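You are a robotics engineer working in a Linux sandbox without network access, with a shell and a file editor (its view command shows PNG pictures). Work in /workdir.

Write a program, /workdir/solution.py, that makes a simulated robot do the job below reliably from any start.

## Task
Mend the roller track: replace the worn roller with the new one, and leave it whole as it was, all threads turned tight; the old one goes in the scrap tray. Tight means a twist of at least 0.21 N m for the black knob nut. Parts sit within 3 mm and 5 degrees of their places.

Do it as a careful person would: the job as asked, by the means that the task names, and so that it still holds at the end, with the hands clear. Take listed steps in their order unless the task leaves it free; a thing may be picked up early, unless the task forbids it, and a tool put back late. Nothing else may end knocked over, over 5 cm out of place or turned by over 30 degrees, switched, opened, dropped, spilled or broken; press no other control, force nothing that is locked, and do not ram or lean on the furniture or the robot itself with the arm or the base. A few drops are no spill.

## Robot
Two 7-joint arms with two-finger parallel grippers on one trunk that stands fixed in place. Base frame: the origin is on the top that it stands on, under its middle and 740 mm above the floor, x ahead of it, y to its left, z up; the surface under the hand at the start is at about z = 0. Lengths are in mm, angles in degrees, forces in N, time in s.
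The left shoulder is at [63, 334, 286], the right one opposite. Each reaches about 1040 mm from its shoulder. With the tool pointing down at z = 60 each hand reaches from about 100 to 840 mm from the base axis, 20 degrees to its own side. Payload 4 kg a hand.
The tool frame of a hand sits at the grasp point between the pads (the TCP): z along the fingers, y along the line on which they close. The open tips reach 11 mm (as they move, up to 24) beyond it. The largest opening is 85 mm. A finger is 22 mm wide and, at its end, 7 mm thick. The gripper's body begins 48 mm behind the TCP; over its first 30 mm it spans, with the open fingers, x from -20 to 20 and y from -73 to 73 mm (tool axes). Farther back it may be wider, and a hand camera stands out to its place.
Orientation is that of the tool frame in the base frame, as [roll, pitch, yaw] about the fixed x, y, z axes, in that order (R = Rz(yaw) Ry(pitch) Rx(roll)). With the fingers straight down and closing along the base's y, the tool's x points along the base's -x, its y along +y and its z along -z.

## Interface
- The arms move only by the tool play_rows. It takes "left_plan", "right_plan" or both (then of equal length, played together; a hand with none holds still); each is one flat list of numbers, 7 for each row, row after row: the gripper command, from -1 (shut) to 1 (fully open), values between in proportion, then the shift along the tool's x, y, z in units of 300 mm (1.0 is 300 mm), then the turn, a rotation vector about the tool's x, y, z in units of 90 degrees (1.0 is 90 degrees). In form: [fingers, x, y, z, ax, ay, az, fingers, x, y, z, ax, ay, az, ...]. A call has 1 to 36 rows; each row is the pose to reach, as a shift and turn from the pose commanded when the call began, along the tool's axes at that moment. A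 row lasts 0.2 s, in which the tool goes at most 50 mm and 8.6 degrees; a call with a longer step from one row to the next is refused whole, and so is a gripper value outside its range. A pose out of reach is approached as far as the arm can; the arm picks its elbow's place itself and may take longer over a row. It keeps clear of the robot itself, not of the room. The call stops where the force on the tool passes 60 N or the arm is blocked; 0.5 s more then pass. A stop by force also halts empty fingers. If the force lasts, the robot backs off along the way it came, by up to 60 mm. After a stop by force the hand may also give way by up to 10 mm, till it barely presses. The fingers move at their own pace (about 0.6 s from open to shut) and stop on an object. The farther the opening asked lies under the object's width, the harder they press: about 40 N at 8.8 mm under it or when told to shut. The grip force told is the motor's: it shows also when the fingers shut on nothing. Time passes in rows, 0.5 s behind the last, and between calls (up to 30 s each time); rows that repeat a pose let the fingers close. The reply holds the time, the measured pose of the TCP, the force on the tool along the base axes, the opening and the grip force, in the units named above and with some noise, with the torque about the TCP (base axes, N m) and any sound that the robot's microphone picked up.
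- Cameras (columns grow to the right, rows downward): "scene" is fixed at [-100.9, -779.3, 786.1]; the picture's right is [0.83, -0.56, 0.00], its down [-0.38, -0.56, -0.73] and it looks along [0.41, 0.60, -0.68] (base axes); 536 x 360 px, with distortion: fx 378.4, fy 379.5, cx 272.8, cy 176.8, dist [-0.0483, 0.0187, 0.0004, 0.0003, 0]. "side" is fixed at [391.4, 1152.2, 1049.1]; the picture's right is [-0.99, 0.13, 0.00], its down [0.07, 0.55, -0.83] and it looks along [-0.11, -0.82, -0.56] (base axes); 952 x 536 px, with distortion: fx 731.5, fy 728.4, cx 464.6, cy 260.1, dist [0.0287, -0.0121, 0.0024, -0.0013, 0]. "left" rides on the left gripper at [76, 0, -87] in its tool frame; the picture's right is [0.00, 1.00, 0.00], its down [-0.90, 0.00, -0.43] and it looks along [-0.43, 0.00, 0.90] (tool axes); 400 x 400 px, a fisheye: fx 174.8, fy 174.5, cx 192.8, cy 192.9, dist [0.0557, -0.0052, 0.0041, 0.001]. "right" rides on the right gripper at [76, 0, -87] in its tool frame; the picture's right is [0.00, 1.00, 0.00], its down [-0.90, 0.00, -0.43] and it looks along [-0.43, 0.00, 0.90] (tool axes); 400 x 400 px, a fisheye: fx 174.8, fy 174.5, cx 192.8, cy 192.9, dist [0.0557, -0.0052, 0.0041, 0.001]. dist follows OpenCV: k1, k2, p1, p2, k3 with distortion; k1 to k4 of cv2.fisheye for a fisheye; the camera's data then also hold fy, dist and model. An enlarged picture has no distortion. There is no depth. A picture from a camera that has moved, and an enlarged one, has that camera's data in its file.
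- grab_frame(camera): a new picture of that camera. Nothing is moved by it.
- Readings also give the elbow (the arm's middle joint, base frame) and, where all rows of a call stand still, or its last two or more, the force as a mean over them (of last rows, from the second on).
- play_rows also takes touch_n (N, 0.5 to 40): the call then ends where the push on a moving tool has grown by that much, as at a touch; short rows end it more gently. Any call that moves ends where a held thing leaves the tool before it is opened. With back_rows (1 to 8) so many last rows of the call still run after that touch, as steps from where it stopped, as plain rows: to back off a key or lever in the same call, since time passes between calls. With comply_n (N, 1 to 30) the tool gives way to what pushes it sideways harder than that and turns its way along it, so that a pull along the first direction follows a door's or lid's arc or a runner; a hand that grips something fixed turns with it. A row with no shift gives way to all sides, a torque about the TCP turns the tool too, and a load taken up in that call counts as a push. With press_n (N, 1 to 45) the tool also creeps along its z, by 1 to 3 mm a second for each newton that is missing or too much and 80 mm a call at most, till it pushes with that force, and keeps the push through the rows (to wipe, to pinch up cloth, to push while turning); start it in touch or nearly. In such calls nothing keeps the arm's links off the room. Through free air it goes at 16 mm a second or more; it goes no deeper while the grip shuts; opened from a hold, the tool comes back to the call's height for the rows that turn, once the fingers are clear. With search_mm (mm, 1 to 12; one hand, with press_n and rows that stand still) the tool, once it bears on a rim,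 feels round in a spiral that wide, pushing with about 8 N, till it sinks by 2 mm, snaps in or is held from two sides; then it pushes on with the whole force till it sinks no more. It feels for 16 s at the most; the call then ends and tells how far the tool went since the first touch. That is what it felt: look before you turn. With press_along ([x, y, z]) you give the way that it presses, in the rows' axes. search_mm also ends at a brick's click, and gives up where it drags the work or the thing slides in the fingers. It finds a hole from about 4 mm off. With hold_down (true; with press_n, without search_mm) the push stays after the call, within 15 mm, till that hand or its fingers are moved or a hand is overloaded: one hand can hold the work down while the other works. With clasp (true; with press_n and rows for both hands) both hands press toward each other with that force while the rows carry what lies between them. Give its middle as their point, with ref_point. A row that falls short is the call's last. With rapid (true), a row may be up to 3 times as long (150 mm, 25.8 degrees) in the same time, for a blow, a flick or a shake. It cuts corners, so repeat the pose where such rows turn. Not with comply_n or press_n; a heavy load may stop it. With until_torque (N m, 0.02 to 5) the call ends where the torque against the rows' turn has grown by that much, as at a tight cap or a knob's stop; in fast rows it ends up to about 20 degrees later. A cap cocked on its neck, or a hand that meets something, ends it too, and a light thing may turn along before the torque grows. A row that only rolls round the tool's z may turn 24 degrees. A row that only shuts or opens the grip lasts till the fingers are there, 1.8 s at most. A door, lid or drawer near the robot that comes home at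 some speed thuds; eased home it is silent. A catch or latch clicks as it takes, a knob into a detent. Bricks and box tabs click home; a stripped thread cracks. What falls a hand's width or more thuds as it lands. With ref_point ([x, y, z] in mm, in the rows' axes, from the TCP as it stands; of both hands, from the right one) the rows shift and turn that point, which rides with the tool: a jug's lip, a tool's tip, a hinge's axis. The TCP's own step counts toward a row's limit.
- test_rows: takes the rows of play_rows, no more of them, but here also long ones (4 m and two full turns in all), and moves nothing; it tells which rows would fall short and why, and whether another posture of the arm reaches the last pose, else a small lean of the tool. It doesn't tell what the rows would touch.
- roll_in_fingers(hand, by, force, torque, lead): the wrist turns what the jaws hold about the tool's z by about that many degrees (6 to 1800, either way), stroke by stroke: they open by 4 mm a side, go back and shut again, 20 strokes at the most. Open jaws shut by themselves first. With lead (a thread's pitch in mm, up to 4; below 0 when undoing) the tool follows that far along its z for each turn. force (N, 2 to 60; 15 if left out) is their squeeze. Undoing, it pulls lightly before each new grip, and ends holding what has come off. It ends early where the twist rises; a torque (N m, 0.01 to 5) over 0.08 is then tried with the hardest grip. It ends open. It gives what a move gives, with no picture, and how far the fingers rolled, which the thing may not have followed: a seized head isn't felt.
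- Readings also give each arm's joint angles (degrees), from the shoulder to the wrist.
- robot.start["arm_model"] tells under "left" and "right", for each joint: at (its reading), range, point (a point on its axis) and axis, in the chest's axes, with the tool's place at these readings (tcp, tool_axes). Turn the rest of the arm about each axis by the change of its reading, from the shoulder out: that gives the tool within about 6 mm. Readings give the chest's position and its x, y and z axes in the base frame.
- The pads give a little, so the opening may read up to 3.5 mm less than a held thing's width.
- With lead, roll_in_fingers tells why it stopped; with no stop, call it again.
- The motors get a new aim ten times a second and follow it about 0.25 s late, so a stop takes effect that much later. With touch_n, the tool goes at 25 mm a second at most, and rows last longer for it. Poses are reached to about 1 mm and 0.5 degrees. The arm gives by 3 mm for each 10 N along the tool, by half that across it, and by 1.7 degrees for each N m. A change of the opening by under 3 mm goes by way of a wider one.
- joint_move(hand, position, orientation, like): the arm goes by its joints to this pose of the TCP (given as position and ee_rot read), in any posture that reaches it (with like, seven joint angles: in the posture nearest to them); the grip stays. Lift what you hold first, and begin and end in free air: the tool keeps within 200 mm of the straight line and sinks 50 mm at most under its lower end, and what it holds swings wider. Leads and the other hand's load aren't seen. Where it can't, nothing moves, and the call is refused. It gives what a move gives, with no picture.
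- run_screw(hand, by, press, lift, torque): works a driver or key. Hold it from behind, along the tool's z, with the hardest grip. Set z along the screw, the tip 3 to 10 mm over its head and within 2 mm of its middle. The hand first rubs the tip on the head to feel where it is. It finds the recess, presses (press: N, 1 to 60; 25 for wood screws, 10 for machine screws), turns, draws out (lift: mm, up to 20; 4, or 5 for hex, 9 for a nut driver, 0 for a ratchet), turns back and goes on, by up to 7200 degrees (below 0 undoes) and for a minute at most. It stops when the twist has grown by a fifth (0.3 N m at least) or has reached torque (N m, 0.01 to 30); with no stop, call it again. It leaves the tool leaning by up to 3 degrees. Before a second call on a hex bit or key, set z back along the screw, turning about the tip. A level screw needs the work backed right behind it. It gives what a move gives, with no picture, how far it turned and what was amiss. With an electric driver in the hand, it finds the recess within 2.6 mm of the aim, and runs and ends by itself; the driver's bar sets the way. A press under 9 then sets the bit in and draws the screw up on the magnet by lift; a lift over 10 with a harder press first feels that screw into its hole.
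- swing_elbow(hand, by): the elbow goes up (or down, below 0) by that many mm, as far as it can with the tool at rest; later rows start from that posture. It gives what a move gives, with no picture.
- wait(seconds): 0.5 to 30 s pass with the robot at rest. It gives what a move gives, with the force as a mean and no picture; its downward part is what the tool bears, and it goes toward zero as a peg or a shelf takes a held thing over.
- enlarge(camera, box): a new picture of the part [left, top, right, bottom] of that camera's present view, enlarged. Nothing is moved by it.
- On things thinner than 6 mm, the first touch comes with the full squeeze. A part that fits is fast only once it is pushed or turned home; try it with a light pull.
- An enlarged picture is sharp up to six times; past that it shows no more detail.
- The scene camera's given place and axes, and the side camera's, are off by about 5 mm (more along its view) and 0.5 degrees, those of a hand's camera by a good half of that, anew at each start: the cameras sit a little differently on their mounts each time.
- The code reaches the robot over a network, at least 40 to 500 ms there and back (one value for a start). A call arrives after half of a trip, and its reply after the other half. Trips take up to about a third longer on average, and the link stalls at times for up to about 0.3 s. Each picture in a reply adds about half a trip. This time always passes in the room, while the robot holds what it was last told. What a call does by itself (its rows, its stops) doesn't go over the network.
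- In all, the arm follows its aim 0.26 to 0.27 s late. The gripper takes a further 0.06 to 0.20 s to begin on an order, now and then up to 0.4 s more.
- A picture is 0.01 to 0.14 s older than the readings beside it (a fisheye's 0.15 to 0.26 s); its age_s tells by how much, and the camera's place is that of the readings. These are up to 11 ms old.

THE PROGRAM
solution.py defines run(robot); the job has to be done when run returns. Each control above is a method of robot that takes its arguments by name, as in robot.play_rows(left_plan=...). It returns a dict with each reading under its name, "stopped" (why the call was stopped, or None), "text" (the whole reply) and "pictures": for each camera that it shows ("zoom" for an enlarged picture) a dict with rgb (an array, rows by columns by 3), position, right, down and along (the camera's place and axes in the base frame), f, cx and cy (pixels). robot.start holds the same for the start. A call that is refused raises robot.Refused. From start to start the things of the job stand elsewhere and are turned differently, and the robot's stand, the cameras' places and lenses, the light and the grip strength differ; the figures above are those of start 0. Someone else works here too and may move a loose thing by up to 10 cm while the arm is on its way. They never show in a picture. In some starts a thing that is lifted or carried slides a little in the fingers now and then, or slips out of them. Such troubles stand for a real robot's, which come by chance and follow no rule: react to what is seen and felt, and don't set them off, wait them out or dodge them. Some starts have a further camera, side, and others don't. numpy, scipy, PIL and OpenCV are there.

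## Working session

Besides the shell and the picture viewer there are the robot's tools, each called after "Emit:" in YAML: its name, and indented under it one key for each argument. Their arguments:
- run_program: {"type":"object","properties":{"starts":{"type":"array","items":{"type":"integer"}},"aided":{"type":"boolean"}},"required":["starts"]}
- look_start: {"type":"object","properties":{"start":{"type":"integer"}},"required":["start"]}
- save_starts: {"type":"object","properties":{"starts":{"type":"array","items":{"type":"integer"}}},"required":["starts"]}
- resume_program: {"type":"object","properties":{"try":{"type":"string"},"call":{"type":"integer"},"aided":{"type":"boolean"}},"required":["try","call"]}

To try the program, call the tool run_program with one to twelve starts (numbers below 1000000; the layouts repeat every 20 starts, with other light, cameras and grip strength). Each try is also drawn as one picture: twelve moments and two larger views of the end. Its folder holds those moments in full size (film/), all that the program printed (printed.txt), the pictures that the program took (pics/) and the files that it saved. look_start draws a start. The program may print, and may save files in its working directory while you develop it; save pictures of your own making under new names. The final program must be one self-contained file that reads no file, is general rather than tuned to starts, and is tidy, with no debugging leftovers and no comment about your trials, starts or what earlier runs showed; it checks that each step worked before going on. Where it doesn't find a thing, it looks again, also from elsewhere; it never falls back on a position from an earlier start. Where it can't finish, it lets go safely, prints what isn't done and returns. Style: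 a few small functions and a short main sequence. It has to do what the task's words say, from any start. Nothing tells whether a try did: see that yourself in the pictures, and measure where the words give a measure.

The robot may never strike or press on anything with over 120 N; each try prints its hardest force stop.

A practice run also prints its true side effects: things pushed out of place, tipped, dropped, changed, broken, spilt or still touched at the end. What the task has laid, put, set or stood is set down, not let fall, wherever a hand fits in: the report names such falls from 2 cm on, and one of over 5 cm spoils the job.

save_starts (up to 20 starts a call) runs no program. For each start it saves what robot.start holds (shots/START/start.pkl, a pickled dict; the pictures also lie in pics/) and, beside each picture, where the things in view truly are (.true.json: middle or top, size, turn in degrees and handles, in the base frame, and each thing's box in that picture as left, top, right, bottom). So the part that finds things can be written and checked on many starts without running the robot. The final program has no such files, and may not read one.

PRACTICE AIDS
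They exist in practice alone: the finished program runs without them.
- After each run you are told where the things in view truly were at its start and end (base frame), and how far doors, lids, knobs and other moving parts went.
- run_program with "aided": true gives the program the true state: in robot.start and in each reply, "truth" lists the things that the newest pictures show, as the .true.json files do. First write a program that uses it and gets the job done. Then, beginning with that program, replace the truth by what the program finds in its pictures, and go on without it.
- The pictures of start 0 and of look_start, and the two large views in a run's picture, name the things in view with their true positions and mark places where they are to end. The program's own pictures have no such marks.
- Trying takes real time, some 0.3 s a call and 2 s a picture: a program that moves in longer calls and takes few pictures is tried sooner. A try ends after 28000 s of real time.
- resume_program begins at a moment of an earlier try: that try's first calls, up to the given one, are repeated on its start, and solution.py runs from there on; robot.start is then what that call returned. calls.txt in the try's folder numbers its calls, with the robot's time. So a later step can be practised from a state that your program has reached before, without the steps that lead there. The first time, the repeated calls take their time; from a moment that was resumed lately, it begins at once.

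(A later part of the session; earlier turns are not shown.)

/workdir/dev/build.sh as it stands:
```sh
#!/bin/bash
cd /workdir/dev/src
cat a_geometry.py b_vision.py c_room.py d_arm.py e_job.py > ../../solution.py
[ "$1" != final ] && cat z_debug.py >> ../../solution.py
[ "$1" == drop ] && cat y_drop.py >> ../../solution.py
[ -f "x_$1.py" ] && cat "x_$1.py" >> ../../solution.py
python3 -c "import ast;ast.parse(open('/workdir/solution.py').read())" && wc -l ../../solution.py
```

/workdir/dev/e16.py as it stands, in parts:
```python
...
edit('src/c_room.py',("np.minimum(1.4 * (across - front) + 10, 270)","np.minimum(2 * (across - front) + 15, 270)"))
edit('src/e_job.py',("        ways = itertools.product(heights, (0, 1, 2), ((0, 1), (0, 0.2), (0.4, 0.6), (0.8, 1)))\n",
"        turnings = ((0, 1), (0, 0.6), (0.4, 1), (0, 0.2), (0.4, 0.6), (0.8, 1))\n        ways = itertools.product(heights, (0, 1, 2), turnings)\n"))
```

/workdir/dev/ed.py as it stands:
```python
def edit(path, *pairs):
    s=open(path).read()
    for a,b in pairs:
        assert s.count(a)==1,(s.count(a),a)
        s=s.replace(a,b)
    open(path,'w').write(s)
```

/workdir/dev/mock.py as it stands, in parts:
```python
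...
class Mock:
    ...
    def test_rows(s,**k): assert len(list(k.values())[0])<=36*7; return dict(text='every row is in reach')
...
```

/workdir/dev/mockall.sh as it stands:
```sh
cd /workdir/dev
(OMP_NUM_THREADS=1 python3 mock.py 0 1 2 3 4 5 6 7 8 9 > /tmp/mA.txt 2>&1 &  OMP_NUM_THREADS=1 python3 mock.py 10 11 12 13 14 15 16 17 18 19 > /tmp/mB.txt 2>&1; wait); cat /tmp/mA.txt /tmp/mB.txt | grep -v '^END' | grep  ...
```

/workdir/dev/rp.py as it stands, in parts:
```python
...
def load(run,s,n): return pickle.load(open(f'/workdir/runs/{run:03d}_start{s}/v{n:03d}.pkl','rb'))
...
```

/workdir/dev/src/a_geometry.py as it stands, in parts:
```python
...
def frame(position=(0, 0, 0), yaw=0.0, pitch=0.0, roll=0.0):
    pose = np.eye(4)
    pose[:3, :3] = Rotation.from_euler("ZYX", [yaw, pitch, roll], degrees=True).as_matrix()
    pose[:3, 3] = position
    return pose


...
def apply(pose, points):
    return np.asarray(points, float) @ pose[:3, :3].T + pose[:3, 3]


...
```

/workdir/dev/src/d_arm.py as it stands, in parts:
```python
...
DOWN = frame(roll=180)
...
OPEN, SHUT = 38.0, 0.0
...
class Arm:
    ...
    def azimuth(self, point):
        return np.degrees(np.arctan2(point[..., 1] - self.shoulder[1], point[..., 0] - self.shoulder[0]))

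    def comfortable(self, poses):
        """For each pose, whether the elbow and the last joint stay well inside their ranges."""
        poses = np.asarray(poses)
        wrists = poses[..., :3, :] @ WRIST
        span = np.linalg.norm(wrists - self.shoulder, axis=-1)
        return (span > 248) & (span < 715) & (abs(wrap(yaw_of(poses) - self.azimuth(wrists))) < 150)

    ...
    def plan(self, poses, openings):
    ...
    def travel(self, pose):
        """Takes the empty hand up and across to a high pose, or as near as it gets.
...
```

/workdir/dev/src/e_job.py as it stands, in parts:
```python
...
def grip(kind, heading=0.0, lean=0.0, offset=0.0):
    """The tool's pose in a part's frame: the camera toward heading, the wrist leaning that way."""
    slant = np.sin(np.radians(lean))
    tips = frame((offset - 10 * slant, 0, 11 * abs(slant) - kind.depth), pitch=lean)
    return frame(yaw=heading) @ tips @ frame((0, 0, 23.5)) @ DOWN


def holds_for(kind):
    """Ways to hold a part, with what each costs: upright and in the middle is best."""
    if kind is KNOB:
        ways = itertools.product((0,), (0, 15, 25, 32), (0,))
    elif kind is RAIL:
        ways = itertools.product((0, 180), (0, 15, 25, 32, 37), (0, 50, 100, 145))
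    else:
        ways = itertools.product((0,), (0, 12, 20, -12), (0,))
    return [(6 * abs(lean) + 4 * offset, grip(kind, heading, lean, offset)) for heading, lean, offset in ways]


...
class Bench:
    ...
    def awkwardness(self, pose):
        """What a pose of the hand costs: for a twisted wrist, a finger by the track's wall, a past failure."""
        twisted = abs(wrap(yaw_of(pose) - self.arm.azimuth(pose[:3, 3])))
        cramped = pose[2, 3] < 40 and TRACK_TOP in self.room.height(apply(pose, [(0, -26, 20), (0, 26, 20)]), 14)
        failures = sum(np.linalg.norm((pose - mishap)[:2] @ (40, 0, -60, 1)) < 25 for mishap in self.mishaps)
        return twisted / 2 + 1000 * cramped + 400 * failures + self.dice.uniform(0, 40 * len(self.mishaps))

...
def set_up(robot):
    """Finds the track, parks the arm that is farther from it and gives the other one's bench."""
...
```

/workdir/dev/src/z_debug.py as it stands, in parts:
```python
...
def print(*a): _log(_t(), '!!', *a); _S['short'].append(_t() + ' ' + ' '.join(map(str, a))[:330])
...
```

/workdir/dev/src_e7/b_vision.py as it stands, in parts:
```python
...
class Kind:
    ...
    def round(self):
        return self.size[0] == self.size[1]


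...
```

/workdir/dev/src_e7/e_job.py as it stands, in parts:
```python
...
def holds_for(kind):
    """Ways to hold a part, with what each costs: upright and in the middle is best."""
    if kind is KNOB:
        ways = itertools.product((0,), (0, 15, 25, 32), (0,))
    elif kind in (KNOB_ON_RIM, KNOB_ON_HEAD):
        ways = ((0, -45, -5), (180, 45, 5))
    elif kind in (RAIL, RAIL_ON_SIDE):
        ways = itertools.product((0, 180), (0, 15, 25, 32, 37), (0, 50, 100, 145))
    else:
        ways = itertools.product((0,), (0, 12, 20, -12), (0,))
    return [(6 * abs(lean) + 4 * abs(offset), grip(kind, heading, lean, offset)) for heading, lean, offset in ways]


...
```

View /workdir/runs/042_start715/film.png

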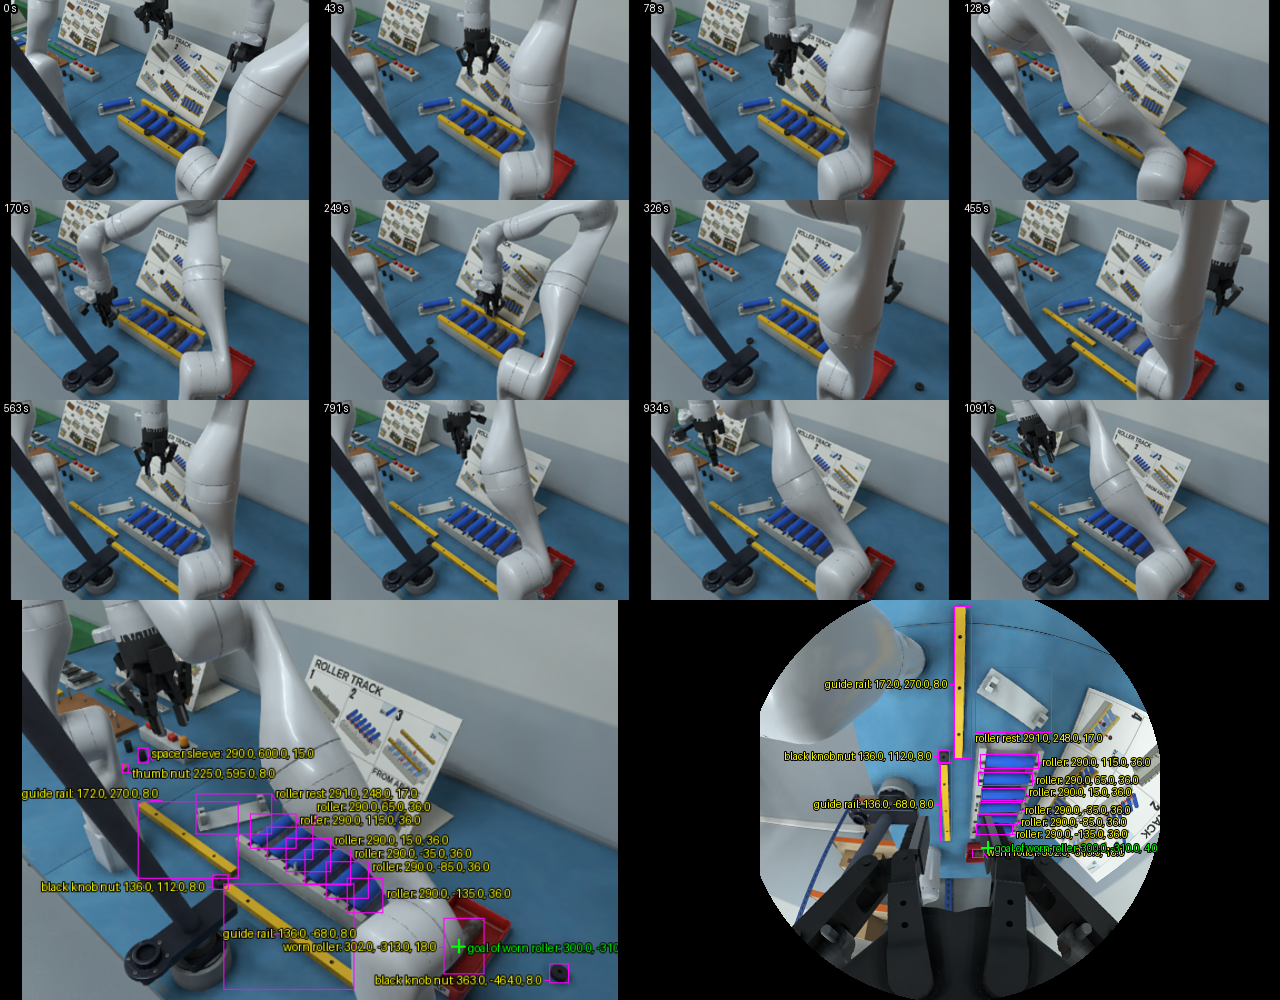

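```bash
cd /workdir/dev; cat > src/x_zone.py <<'E'

def run(robot):
    bench = set_up(robot); arm = bench.arm
    arm.travel(frame((300, 100, 320), 60) @ DOWN)
    for turn in (0, -90, 90):
        builtins.print('turn', turn)
        for x in (300, 260, 220, 200, 180, 160, 140, 120, 100):
            line = ''
            for y in range(400, 59, -30):
                az = arm.azimuth(np.array([x, y]))
                P = [frame((x, y, z), az + turn) @ DOWN for z in (120, 25)]
                if not arm.comfortable(P).all(): line += ' u'; continue
                t = robot.test_rows(**arm.plan(P, [OPEN] * 2))['text']
                line += ' .' if 'every row is in reach' in t else ' A' if 'other arm' in t else ' x'
            builtins.print(x, line)
E
./build.sh zone
```

```text
1174 ../../solution.py
```

Emit:
run_program:
  starts: [15]

```text
start 15: the program ran to its end; ended at 57 s after 272 calls; force stops 0; side effects: none; picture: runs/043_start15/film.png
truly, at the start (base frame, mm): roller middle [290.0, 115.0, 36.0], turned -90.0 degrees; roller middle [290.0, 65.0, 36.0], turned -90.0 degrees; roller middle [290.0, 15.0, 36.0], turned -90.0 degrees; roller middle [290.0, -35.0, 36.0], turned -90.0 degrees; roller middle [290.0, 248.0, 28.0], turned -119.0 degrees; roller middle [290.0, -135.0, 36.0], turned -90.0 degrees; guide rail middle [222.0, -10.0, 54.0], turned -90.0 degrees; guide rail middle [358.0, -10.0, 54.0], turned -90.0 degrees; black knob nut middle [222.0, -10.0, 70.0], turned -90.0 degrees; black knob nut middle [358.0, -10.0, 70.0], turned -90.0 degrees; worn roller middle [290.0, -85.0, 36.0], turned -90.0 degrees; scrap tray top [300.0, -310.0, 4.0], turned -90.0 degrees; leaflet middle [541.0, 88.0, 133.0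], turned -97.0 degrees; roller rest middle [291.0, 248.0, 17.0], turned -119.0 degrees; scrap tray middle [300.0, -310.0, 18.0], turned -90.0 degrees
truly, at the end (base frame, mm): roller middle [290.0, 115.0, 36.0], turned -90.0 degrees; roller middle [290.0, 65.0, 36.0], turned -90.0 degrees; roller middle [290.0, 15.0, 36.0], turned -90.0 degrees; roller middle [290.0, -35.0, 36.0], turned -90.0 degrees; roller middle [290.0, 248.0, 28.0], turned -119.0 degrees; roller middle [290.0, -135.0, 36.0], turned -90.0 degrees; guide rail middle [222.0, -10.0, 54.0], turned -90.0 degrees; guide rail middle [358.0, -10.0, 54.0], turned -90.0 degrees; black knob nut middle [222.0, -10.0, 70.0], turned -90.0 degrees; black knob nut middle [358.0, -10.0, 70.0], turned -90.0 degrees; worn roller middle [290.0, -85.0, 36.0], turned -90.0 degrees; scrap tray top [300.0, -310.0, 4.0], turned -90.0 degrees; leaflet middle [541.0, 88.0, 133.0], turned -97.0 degrees; roller rest middle [291.0, 248.0, 17.0], turned -119.0 degrees; thumb nut middle [225.0, 595.0, 8.0], turned -90.0 degrees; spacer sleeve middle [290.0, 600.0, 15.0], turned -90.0 degrees
turn 0
300  u u u . . . . . . . . .
260  u u . . . . . . . . . .
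220  u u . . . . . . . . . .
200  u u . . . . . . . . . .
180  u u x x . . . . . . . .
160  u u A A x . . . . . . .
140  u u A A A A A . . . . .
120  u u A A A A A . . . . .
100  u u A A A A A A . . . .
turn -90
300  u u u . . . . . . . . .
260  u u . . . . . . . . . .
220  u u . . . . . . . . . .
200  u u . . . . . . . . . .
180  u u . . . . . . . . . .
160  u u A A A . . . . . . .
140  u u A A A . . . . . . .
120  u u A A A A . . . . . .
100  u u A A A x x . . . . .
turn 90
300  u u u . . . . . . . . .
260  u u . . . . . . . . . .
220  u u . . . . . . . . . .
200  u u A A A . . . . . . .
180  u u A A A A . . . . . .
160  u u A A A A . . . . . .
140  u u A A A A . . . . . .
120  u u A A A A . . . . . .
100  u u A A A A . . . . . .
```

```bash
cd /workdir/dev; cat > e18.py <<'E'
from ed import edit
edit('src/e_job.py',
("""(0, 15, 25, 32, 37), (0, 50, 100, 145))""","""(0, 15, 25, 32, 37), (0, 50, 100, -100, 145))"""),
("""6 * abs(lean) + 4 * offset,""","""6 * abs(lean) + 4 * abs(offset),"""),
('''    return [(6 * abs(lean) + 4 * abs(offset), grip(kind, heading, lean, offset)) for heading, lean, offset in ways]''',
 '''    return [(6 * abs(lean) + 4 * abs(shift), grip(kind, heading, lean, shift)) for heading, lean, shift in ways]'''),
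('''        """What a pose of the hand costs: for a twisted wrist, a finger by the track's wall, a past failure."""
''','''        """What a hand's pose costs: for a twisted wrist, the track's wall or the other arm close by, a failure there."""
'''),
("""        failures = sum(""","""        crowded = max(260 - np.hypot(*(apply(pose, (0, 0, -100)) - self.arm.shoulder * (1, -1, 1))[:2]), 0)
        failures = sum("""),
("""        return twisted / 2 + 1000 * cramped + 400 * failures + self.dice.uniform(0, 40 * len(self.mishaps))""",
"""        chance = self.dice.uniform(0, 40 * len(self.mishaps))
        return twisted / 2 + 1000 * cramped + crowded ** 2 / 40 + 400 * failures + chance"""),
)
E
python3 e18.py; awk 'length>120' src/[a-e]_*; for k in 2 3 6 15 16 18 7 8 0; do echo == $k; grep "choose" /tmp/mock/$k/log.txt | head -6 | sed 's/  */ /g' | cut -c1-130; done > /tmp/before.txt; ./build.sh debug; bash mockall.sh | grep time | cut -c1-100;  for k in 2 3 6 15 16 18 7 8 0; do echo == $k; grep "choose" /tmp/mock/$k/log.txt | head -6 | sed 's/  */ /g' | cut -c1-130; done > /tmp/after.txt; diff -U20 <(cut -d' ' -f1,3- /tmp/before.txt) <(cut -d' ' -f1,3- /tmp/after.txt)
```

```text
        """What a hand's pose costs: for a twisted wrist, the track's wall or the other arm close by, a failure there."""
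1161 ../../solution.py
time 1166 calls 272 real 36 leaflet (40, 13, 439, 'rail', [277.0, -475.0, 122.0]) highest 100
time 1185 calls 284 real 32 leaflet (57, 6, 825, '', [364.0, -476.0, 26.0]) highest 100
time 1017 calls 241 real 28 leaflet (60, 6, 486, 'roller', [303.0, -310.0, 30.0]) highest 100
time 1022 calls 240 real 32 leaflet (47, 13, 348, 'rail', [379.0, -327.0, 120.0]) highest 100
time 1187 calls 284 real 32 leaflet (31, 13, 453, 'rail', [254.0, -487.0, 122.0]) highest 100
time 1176 calls 278 real 39 leaflet (94, 6, 827, '', [364.0, -524.0, 26.0]) highest 100
time 1016 calls 240 real 36 leaflet (33, 6, 223, 'knob', [358.0, -10.0, 88.0]) highest 100
time 1179 calls 278 real 39 leaflet (40, 7, 400, 'knob', [292.0, 148.0, 21.0]) highest 100
time 1179 calls 278 real 37 leaflet (51, 0, 1, '', [538.0, -17.0, 320.0]) highest 100
time 1186 calls 283 real 41 leaflet (46, 6, 330, 'knob', [308.0, -410.0, 88.0]) highest 100
time 1159 calls 272 real 34 leaflet (45, 13, 501, 'rail', [355.0, -410.0, 120.0]) highest 100
time 1190 calls 284 real 32 leaflet (46, 6, 829, '', [352.0, -20.0, 26.0]) highest 100
time 1185 calls 284 real 29 leaflet (55, 6, 641, 'roller', [389.0, -124.0, 117.0]) highest 100
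time 1187 calls 284 real 37 leaflet (18, 17, 515, 'rail', [305.0, -161.0, 120.0]) highest 100
time 1182 calls 282 real 36 leaflet (28, 17, 508, 'rail', [305.0, -109.0, 122.0]) highest 100
time 1017 calls 241 real 36 leaflet (48, 4, 423, 'rail', [417.0, -212.0, 25.0]) highest 100
time 1021 calls 240 real 35 leaflet (53, 1, 1, '', [541.0, 54.0, 342.0]) highest 100
time 1186 calls 284 real 39 leaflet (51, 6, 826, '', [304.0, -176.0, 26.0]) highest 100
time 1014 calls 239 real 37 leaflet (65, 13, 408, 'rail', [362.0, -305.0, 120.0]) highest 100
time 1172 calls 277 real 45 leaflet (56, 49, 639, 'roller', [371.0, -263.0, 115.0]) highest 100
--- /dev/fd/63	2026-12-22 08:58:51.195585471 +0000
+++ /dev/fd/62	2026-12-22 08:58:51.195585471 +0000
@@ -1,60 +1,60 @@
 ==
  choose near knob pick [221.9 -10. 118.5 203.2 0. -0. ] place [136. 112. 26. 180. 0. -0.] target [136. 112. 7.5 180. 0. 0. ]
  choose far knob pick [357.9 -10. 118.5 187. 0. -0. ] place [ 364. -464. 26. -135. 0. 0.] target [ 364. -464. 7.5 -135. 0. 0
- choose near rail pick [221.9 -10. 73.5 90. 0. -0. ] place [148. 196. 27.5 180. 0. -0. ] target [148. 196. 8. -0. 0. 0.]
- choose far rail pick [357.9 -10. 73.5 90. 0. -0. ] place [136. -68. 27.5 90. 0. -0. ] target [136. -68. 8. -90. 0. 0.]
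+ choose near rail pick [221.9 -10. 73.5 90. 0. -0. ] place [136. -68. 27.5 90. 0. -0. ] target [136. -68. 8. -90. 0. 0.]
+ choose far rail pick [357.9 -10. 73.5 90. 0. -0. ] place [148. 196. 27.5 -0. 0. -0. ] target [148. 196. 8. 180. 0. 0.]
  choose worn roller pick [292.7 -85. 53.3 -0. 12. -0. ] place [ 302.8 -310. 34.8 0. 12. -0. ] target [ 300. -310. 17.5 0. 0.
  choose new roller pick [359. 239.9 43.5 -34. 0. -0. ] place [289.9 -85. 51.5 -0. 0. -0. ] target [289.9 -85. 36. -0. 0. 0. 
 ==
- choose near knob pick [171.9 -60. 118.5 207.5 0. -0. ] place [ -8. 184. 26. 135. 0. -0.] target [ -8. 184. 7.5 135. 0. 0. ]
- choose far knob pick [307.9 -60. 118.5 187.4 0. -0. ] place [292. 196. 26. 135. 0. -0.] target [292. 196. 7.5 135. 0. 0. ]
+ choose near knob pick [171.9 -60. 118.5 207.5 0. -0. ] place [232. 148. 26. 90. 0. -0.] target [232. 148. 7.5 90. 0. 0. ]
+ choose far knob pick [307.9 -60. 118.5 187.4 0. -0. ] place [292. 208. 26. 180. 0. -0.] target [292. 208. 7.5 180. 0. 0. ]
  choose near rail pick [171.9 -60. 73.5 90. 0. -0. ] place [ 316. -548. 27.5 -0. 0. -0. ] target [ 316. -548. 8. 180. 0. 0.]
  choose far rail pick [307.9 -60. 73.5 90. 0. -0. ] place [316. 304. 27.5 -0. 0. -0. ] target [316. 304. 8. 180. 0. 0.]
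  choose worn roller pick [ 242.7 -135. 53.3 -0. 12. -0. ] place [ 253. -359.9 34.8 0. 12. -0. ] target [ 250.2 -359.9 17.5 0
  choose new roller pick [129. 191.9 43.5 29. 0. -0. ] place [ 239.9 -135. 51.5 -0. 0. -0. ] target [ 239.9 -135. 36. -0. 0. 
 ==
  choose near knob pick [221.9 -10. 118.5 203.2 0. -0. ] place [136. 112. 26. 180. 0. -0.] target [ 136. 112. 7.5 -180. 0. 0.
  choose far knob pick [357.9 -10. 118.5 187. 0. -0. ] place [ 364. -464. 26. -135. 0. -0.] target [ 364. -464. 7.5 -135. 0. 
  choose near rail pick [221.9 -10. 73.5 90. 0. -0. ] place [136. -68. 27.5 90. 0. -0. ] target [136. -68. 8. -90. 0. 0.]
  choose far rail pick [357.9 -10. 73.5 90. 0. -0. ] place [172. 172. 27.5 0. 0. -0. ] target [ 172. 172. 8. -180. 0. 0.]
  choose worn roller pick [292.7 -85. 53.3 0. 12. -0. ] place [ 302.8 -310. 34.8 0. 12. -0. ] target [ 300. -310. 17.5 0. 0. 
- choose new roller pick [205.9 274.8 43.5 18. 0. -0. ] place [289.9 -85. 51.5 0. 0. -0. ] target [289.9 -85. 36. 0. 0. 0. ]
+ choose new roller pick [210.3 276.3 45.8 18. 20. -0. ] place [294.6 -85. 53.8 0. 20. -0. ] target [289.9 -85. 36. 0. 0. 0. 
 ==
  choose near knob pick [221.9 -10. 118.5 203.2 0. -0. ] place [136. 112. 26. 180. 0. -0.] target [136. 112. 7.5 180. 0. 0. ]
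  choose far knob pick [357.9 -10. 118.5 187. 0. -0. ] place [ 364. -464. 26. -135. 0. 0.] target [ 364. -464. 7.5 -135. 0. 0
- choose near rail pick [221.9 -10. 73.5 90. 0. -0. ] place [100. 196. 27.5 180. 0. -0. ] target [100. 196. 8. -0. 0. 0.]
- choose far rail pick [357.9 -10. 73.5 90. 0. -0. ] place [136. -68. 27.5 90. 0. -0. ] target [136. -68. 8. -90. 0. 0.]
+ choose near rail pick [221.9 -10. 73.5 90. 0. -0. ] place [136. -68. 27.5 90. 0. -0. ] target [136. -68. 8. -90. 0. 0.]
+ choose far rail pick [357.9 -63.5 75.5 -90. 15. -0. ] place [ 417.5 -212. 29.5 -0. 15. -0. ] target [ 364. -212. 8. -0. 0. 
  choose worn roller pick [292.7 -85. 53.3 -0. 12. -0. ] place [ 302.8 -310. 34.8 0.1 12. -0. ] target [ 300. -310. 17.5 0.1 
  choose new roller pick [289.9 247.9 43.5 -29. 0. -0. ] place [289.9 -85. 51.5 -0. 0. -0. ] target [289.9 -85. 36. -0. 0. 0.
 ==
  choose near knob pick [171.9 -60. 118.5 207.5 0. -0. ] place [100. 100. 26. 135. -0. -0.] target [100. 100. 7.5 135. 0. 0. 
  choose far knob pick [307.9 -60. 118.5 187.4 0. -0. ] place [304. 172. 26. 90. 0. -0.] target [304. 172. 7.5 90. 0. 0. ]
  choose near rail pick [171.9 -60. 73.5 90. 0. -0. ] place [ 316. -548. 27.5 0. 0. -0. ] target [ 316. -548. 8. -180. 0. 0.]
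  choose far rail pick [307.9 -60. 73.5 90. 0. -0. ] place [316. 304. 27.5 0. 0. -0. ] target [ 316. 304. 8. -180. 0. 0.]
  choose worn roller pick [ 242.8 -135. 53.3 0. 12. -0. ] place [ 253. -359.9 34.8 -0. 12. -0. ] target [ 250.1 -359.9 17.5 -
- choose new roller pick [131.7 213.9 43.5 1. 0. -0. ] place [ 240. -135. 51.5 0. 0. -0. ] target [ 240. -135. 36. 0. 0. 0.]
+ choose new roller pick [136.3 214. 45.8 1. 20. -0. ] place [ 244.6 -135. 53.8 0. 20. -0. ] target [ 240. -135. 36. 0. 0. 0.
 ==
  choose near knob pick [221.9 -10. 118.5 203.2 0. -0. ] place [136. 112. 26. 180. 0. -0.] target [ 136. 112. 7.5 -180. 0. 0.
  choose far knob pick [357.9 -10. 118.5 187. 0. -0. ] place [ 364. -236. 26. 90. 0. -0.] target [ 364. -236. 7.5 90. 0. 0. ]
  choose near rail pick [221.9 -10. 73.5 90. 0. -0. ] place [ 352. -344. 27.5 0. 0. -0. ] target [ 352. -344. 8. -180. 0. 0.]
- choose far rail pick [357.9 -10. 73.5 90. 0. -0. ] place [148. 196. 27.5 0. 0. -0. ] target [ 148. 196. 8. -180. 0. 0.]
+ choose far rail pick [357.9 -10. 73.5 90. 0. -0. ] place [ 364. -512. 27.5 0. 0. -0. ] target [ 364. -512. 8. -180. 0. 0.]
  choose worn roller pick [289.9 -85. 51.5 0. 0. -0. ] place [147.3 -82.8 33. 91.2 0. -0. ] target [147.3 -82.8 17.5 91.2 0. 
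  choose new roller pick [251. 301. 43.5 32.1 0. -0. ] place [289.9 -85. 51.5 0. 0. -0. ] target [289.9 -85. 36. 0. 0. 0. ]
 ==
  choose near knob pick [ 170.6 -205.5 120.8 107. 20. -0. ] place [184. 140.6 28.3 90. 20. -0. ] target [184. 136. 7.5 90. 0.
  choose far knob pick [ 308. -210. 118.5 165.8 0. -0. ] place [292. 148. 26. 135. 0. -0.] target [292. 148. 7.5 135. 0. 0. ]
  choose near rail pick [ 172. -206.5 75.5 90. 15. -0. ] place [ 91.5 -620. 29.5 -0. 15. -0. ] target [ 88. -620. 8. 180. 0. 
  choose far rail pick [ 308. -210. 73.5 90. 0. -0. ] place [ 304. -692. 27.5 -0. 0. -0. ] target [ 304. -692. 8. 180. 0. 0.]
  choose worn roller pick [ 242.8 -285. 53.3 -0. 12. -0. ] place [ 252.8 -510. 34.8 0. 12. -0. ] target [ 250. -510. 17.5 0. 
  choose new roller pick [161.5 27.5 45.3 13. 12. -0. ] place [ 242.8 -285. 53.3 -0. 12. -0. ] target [ 240. -285. 36. -0. 0.
 ==
  choose near knob pick [ 170.6 -205.5 120.8 107. 20. -0. ] place [172. 116.6 28.3 90. 20. -0. ] target [172. 112. 7.5 90. 0.
  choose far knob pick [ 308. -210. 118.5 165.8 0. -0. ] place [316. 52. 26. 180. 0. -0.] target [316. 52. 7.5 180. 0. 0. ]
  choose near rail pick [ 172. -206.4 75.5 90. 15. -0. ] place [223.5 184. 29.5 -0. 15. -0. ] target [220. 184. 8. 180. 0. 0.
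  choose far rail pick [ 308. -210. 73.5 90. 0. -0. ] place [ 304. -668. 27.5 -0. 0. -0. ] target [ 304. -668. 8. 180. 0. 0.]
  choose worn roller pick [ 242.7 -285. 53.3 -0. 12. -0. ] place [ 252.8 -509.9 34.8 0. 12. -0. ] target [ 250. -510. 17.5 0.
  choose new roller pick [179.4 21.4 45.3 11.9 12. -0. ] place [ 242.7 -285. 53.3 -0. 12. -0. ] target [ 239.9 -285. 36. -0. 
 ==
  choose near knob pick [ 221.3 -207.7 120.1 106.5 10. -0. ] place [126.3 -92. 27.6 -0. 10. -0. ] target [124. -92. 7.5 -0. 0
  choose far knob pick [ 358. -210. 118.5 161.9 -0. -0. ] place [364. 16. 26. 90. 0. -0.] target [364. 16. 7.5 90. 0. 0. ]
  choose near rail pick [ 222. -206.5 75.5 90. 15. -0. ] place [ 139.5 -620. 29.5 -0. 15. -0. ] target [ 136. -620. 8. 180. 0
```

```bash
cd /workdir/dev; cat > e19.py <<'E'
from ed import edit
edit('src/e_job.py',
('''        """What a hand's pose costs: for a twisted wrist, the track's wall or the other arm close by, a failure there."""
''','''        """What a hand's pose costs: for a twisted wrist, the track's wall or the other arm close by, a past failure."""
'''))
E
python3 e19.py; awk 'length>120' src/[a-e]_*; ./build.sh debug; cat > judge.py <<'E'
"""Reads a run's logs and saved views: last seen leaflet/tray positions against the first."""
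import sys,glob,pickle,re,numpy as np
for d in sorted(glob.glob(f'/workdir/runs/{int(sys.argv[1]):03d}_start*')):
    first,last={}, {}
    for f in sorted(glob.glob(d+'/v*.pkl')):
        for t in pickle.load(open(f,'rb'))['truth'] or []:
            if t['name'] in('leaflet','scrap tray','roller rest') and 'centre' in t and abs(t['centre'][1])<800 and (t['name']!='leaflet' or t['centre'][1]<200):
                first.setdefault(t['name'],t); last[t['name']]=t
    print(d[-8:],{k:(round(float(np.linalg.norm(np.subtract(first[k]['centre'],last[k]['centre'])))),last[k]['yaw']-first[k]['yaw']) for k in first})
E
python3 judge.py 42
```

```text
1161 ../../solution.py
start712 {'leaflet': (0, 0.0), 'roller rest': (1, 0.0), 'scrap tray': (0, 0.0)}
start713 {'leaflet': (0, 0.0), 'scrap tray': (0, 0.0), 'roller rest': (2, 0.0)}
start714 {'leaflet': (0, 0.0), 'roller rest': (0, 0.0), 'scrap tray': (0, 0.0)}
start715 {'leaflet': (0, 0.0), 'roller rest': (0, 0.0), 'scrap tray': (0, 0.0)}
start716 {'leaflet': (0, 0.0), 'roller rest': (1, 1.0), 'scrap tray': (0, 0.0)}
start717 {'leaflet': (0, 0.0), 'scrap tray': (0, 0.0), 'roller rest': (0, 0.0)}
start718 {'scrap tray': (0, 0.0), 'leaflet': (0, 0.0), 'roller rest': (1, 0.0)}
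start719 {'leaflet': (0, 0.0), 'roller rest': (0, 0.0), 'scrap tray': (0, 0.0)}
start720 {'leaflet': (0, 0.0), 'scrap tray': (0, 0.0), 'roller rest': (1, 0.0)}
start727 {'leaflet': (0, 0.0), 'roller rest': (0, 0.0), 'scrap tray': (0, 0.0)}
start731 {'leaflet': (0, 0.0), 'roller rest': (0, 0.0), 'scrap tray': (0, 0.0)}
start733 {'leaflet': (0, 0.0), 'scrap tray': (0, 0.0), 'roller rest': (1, 0.0)}
```

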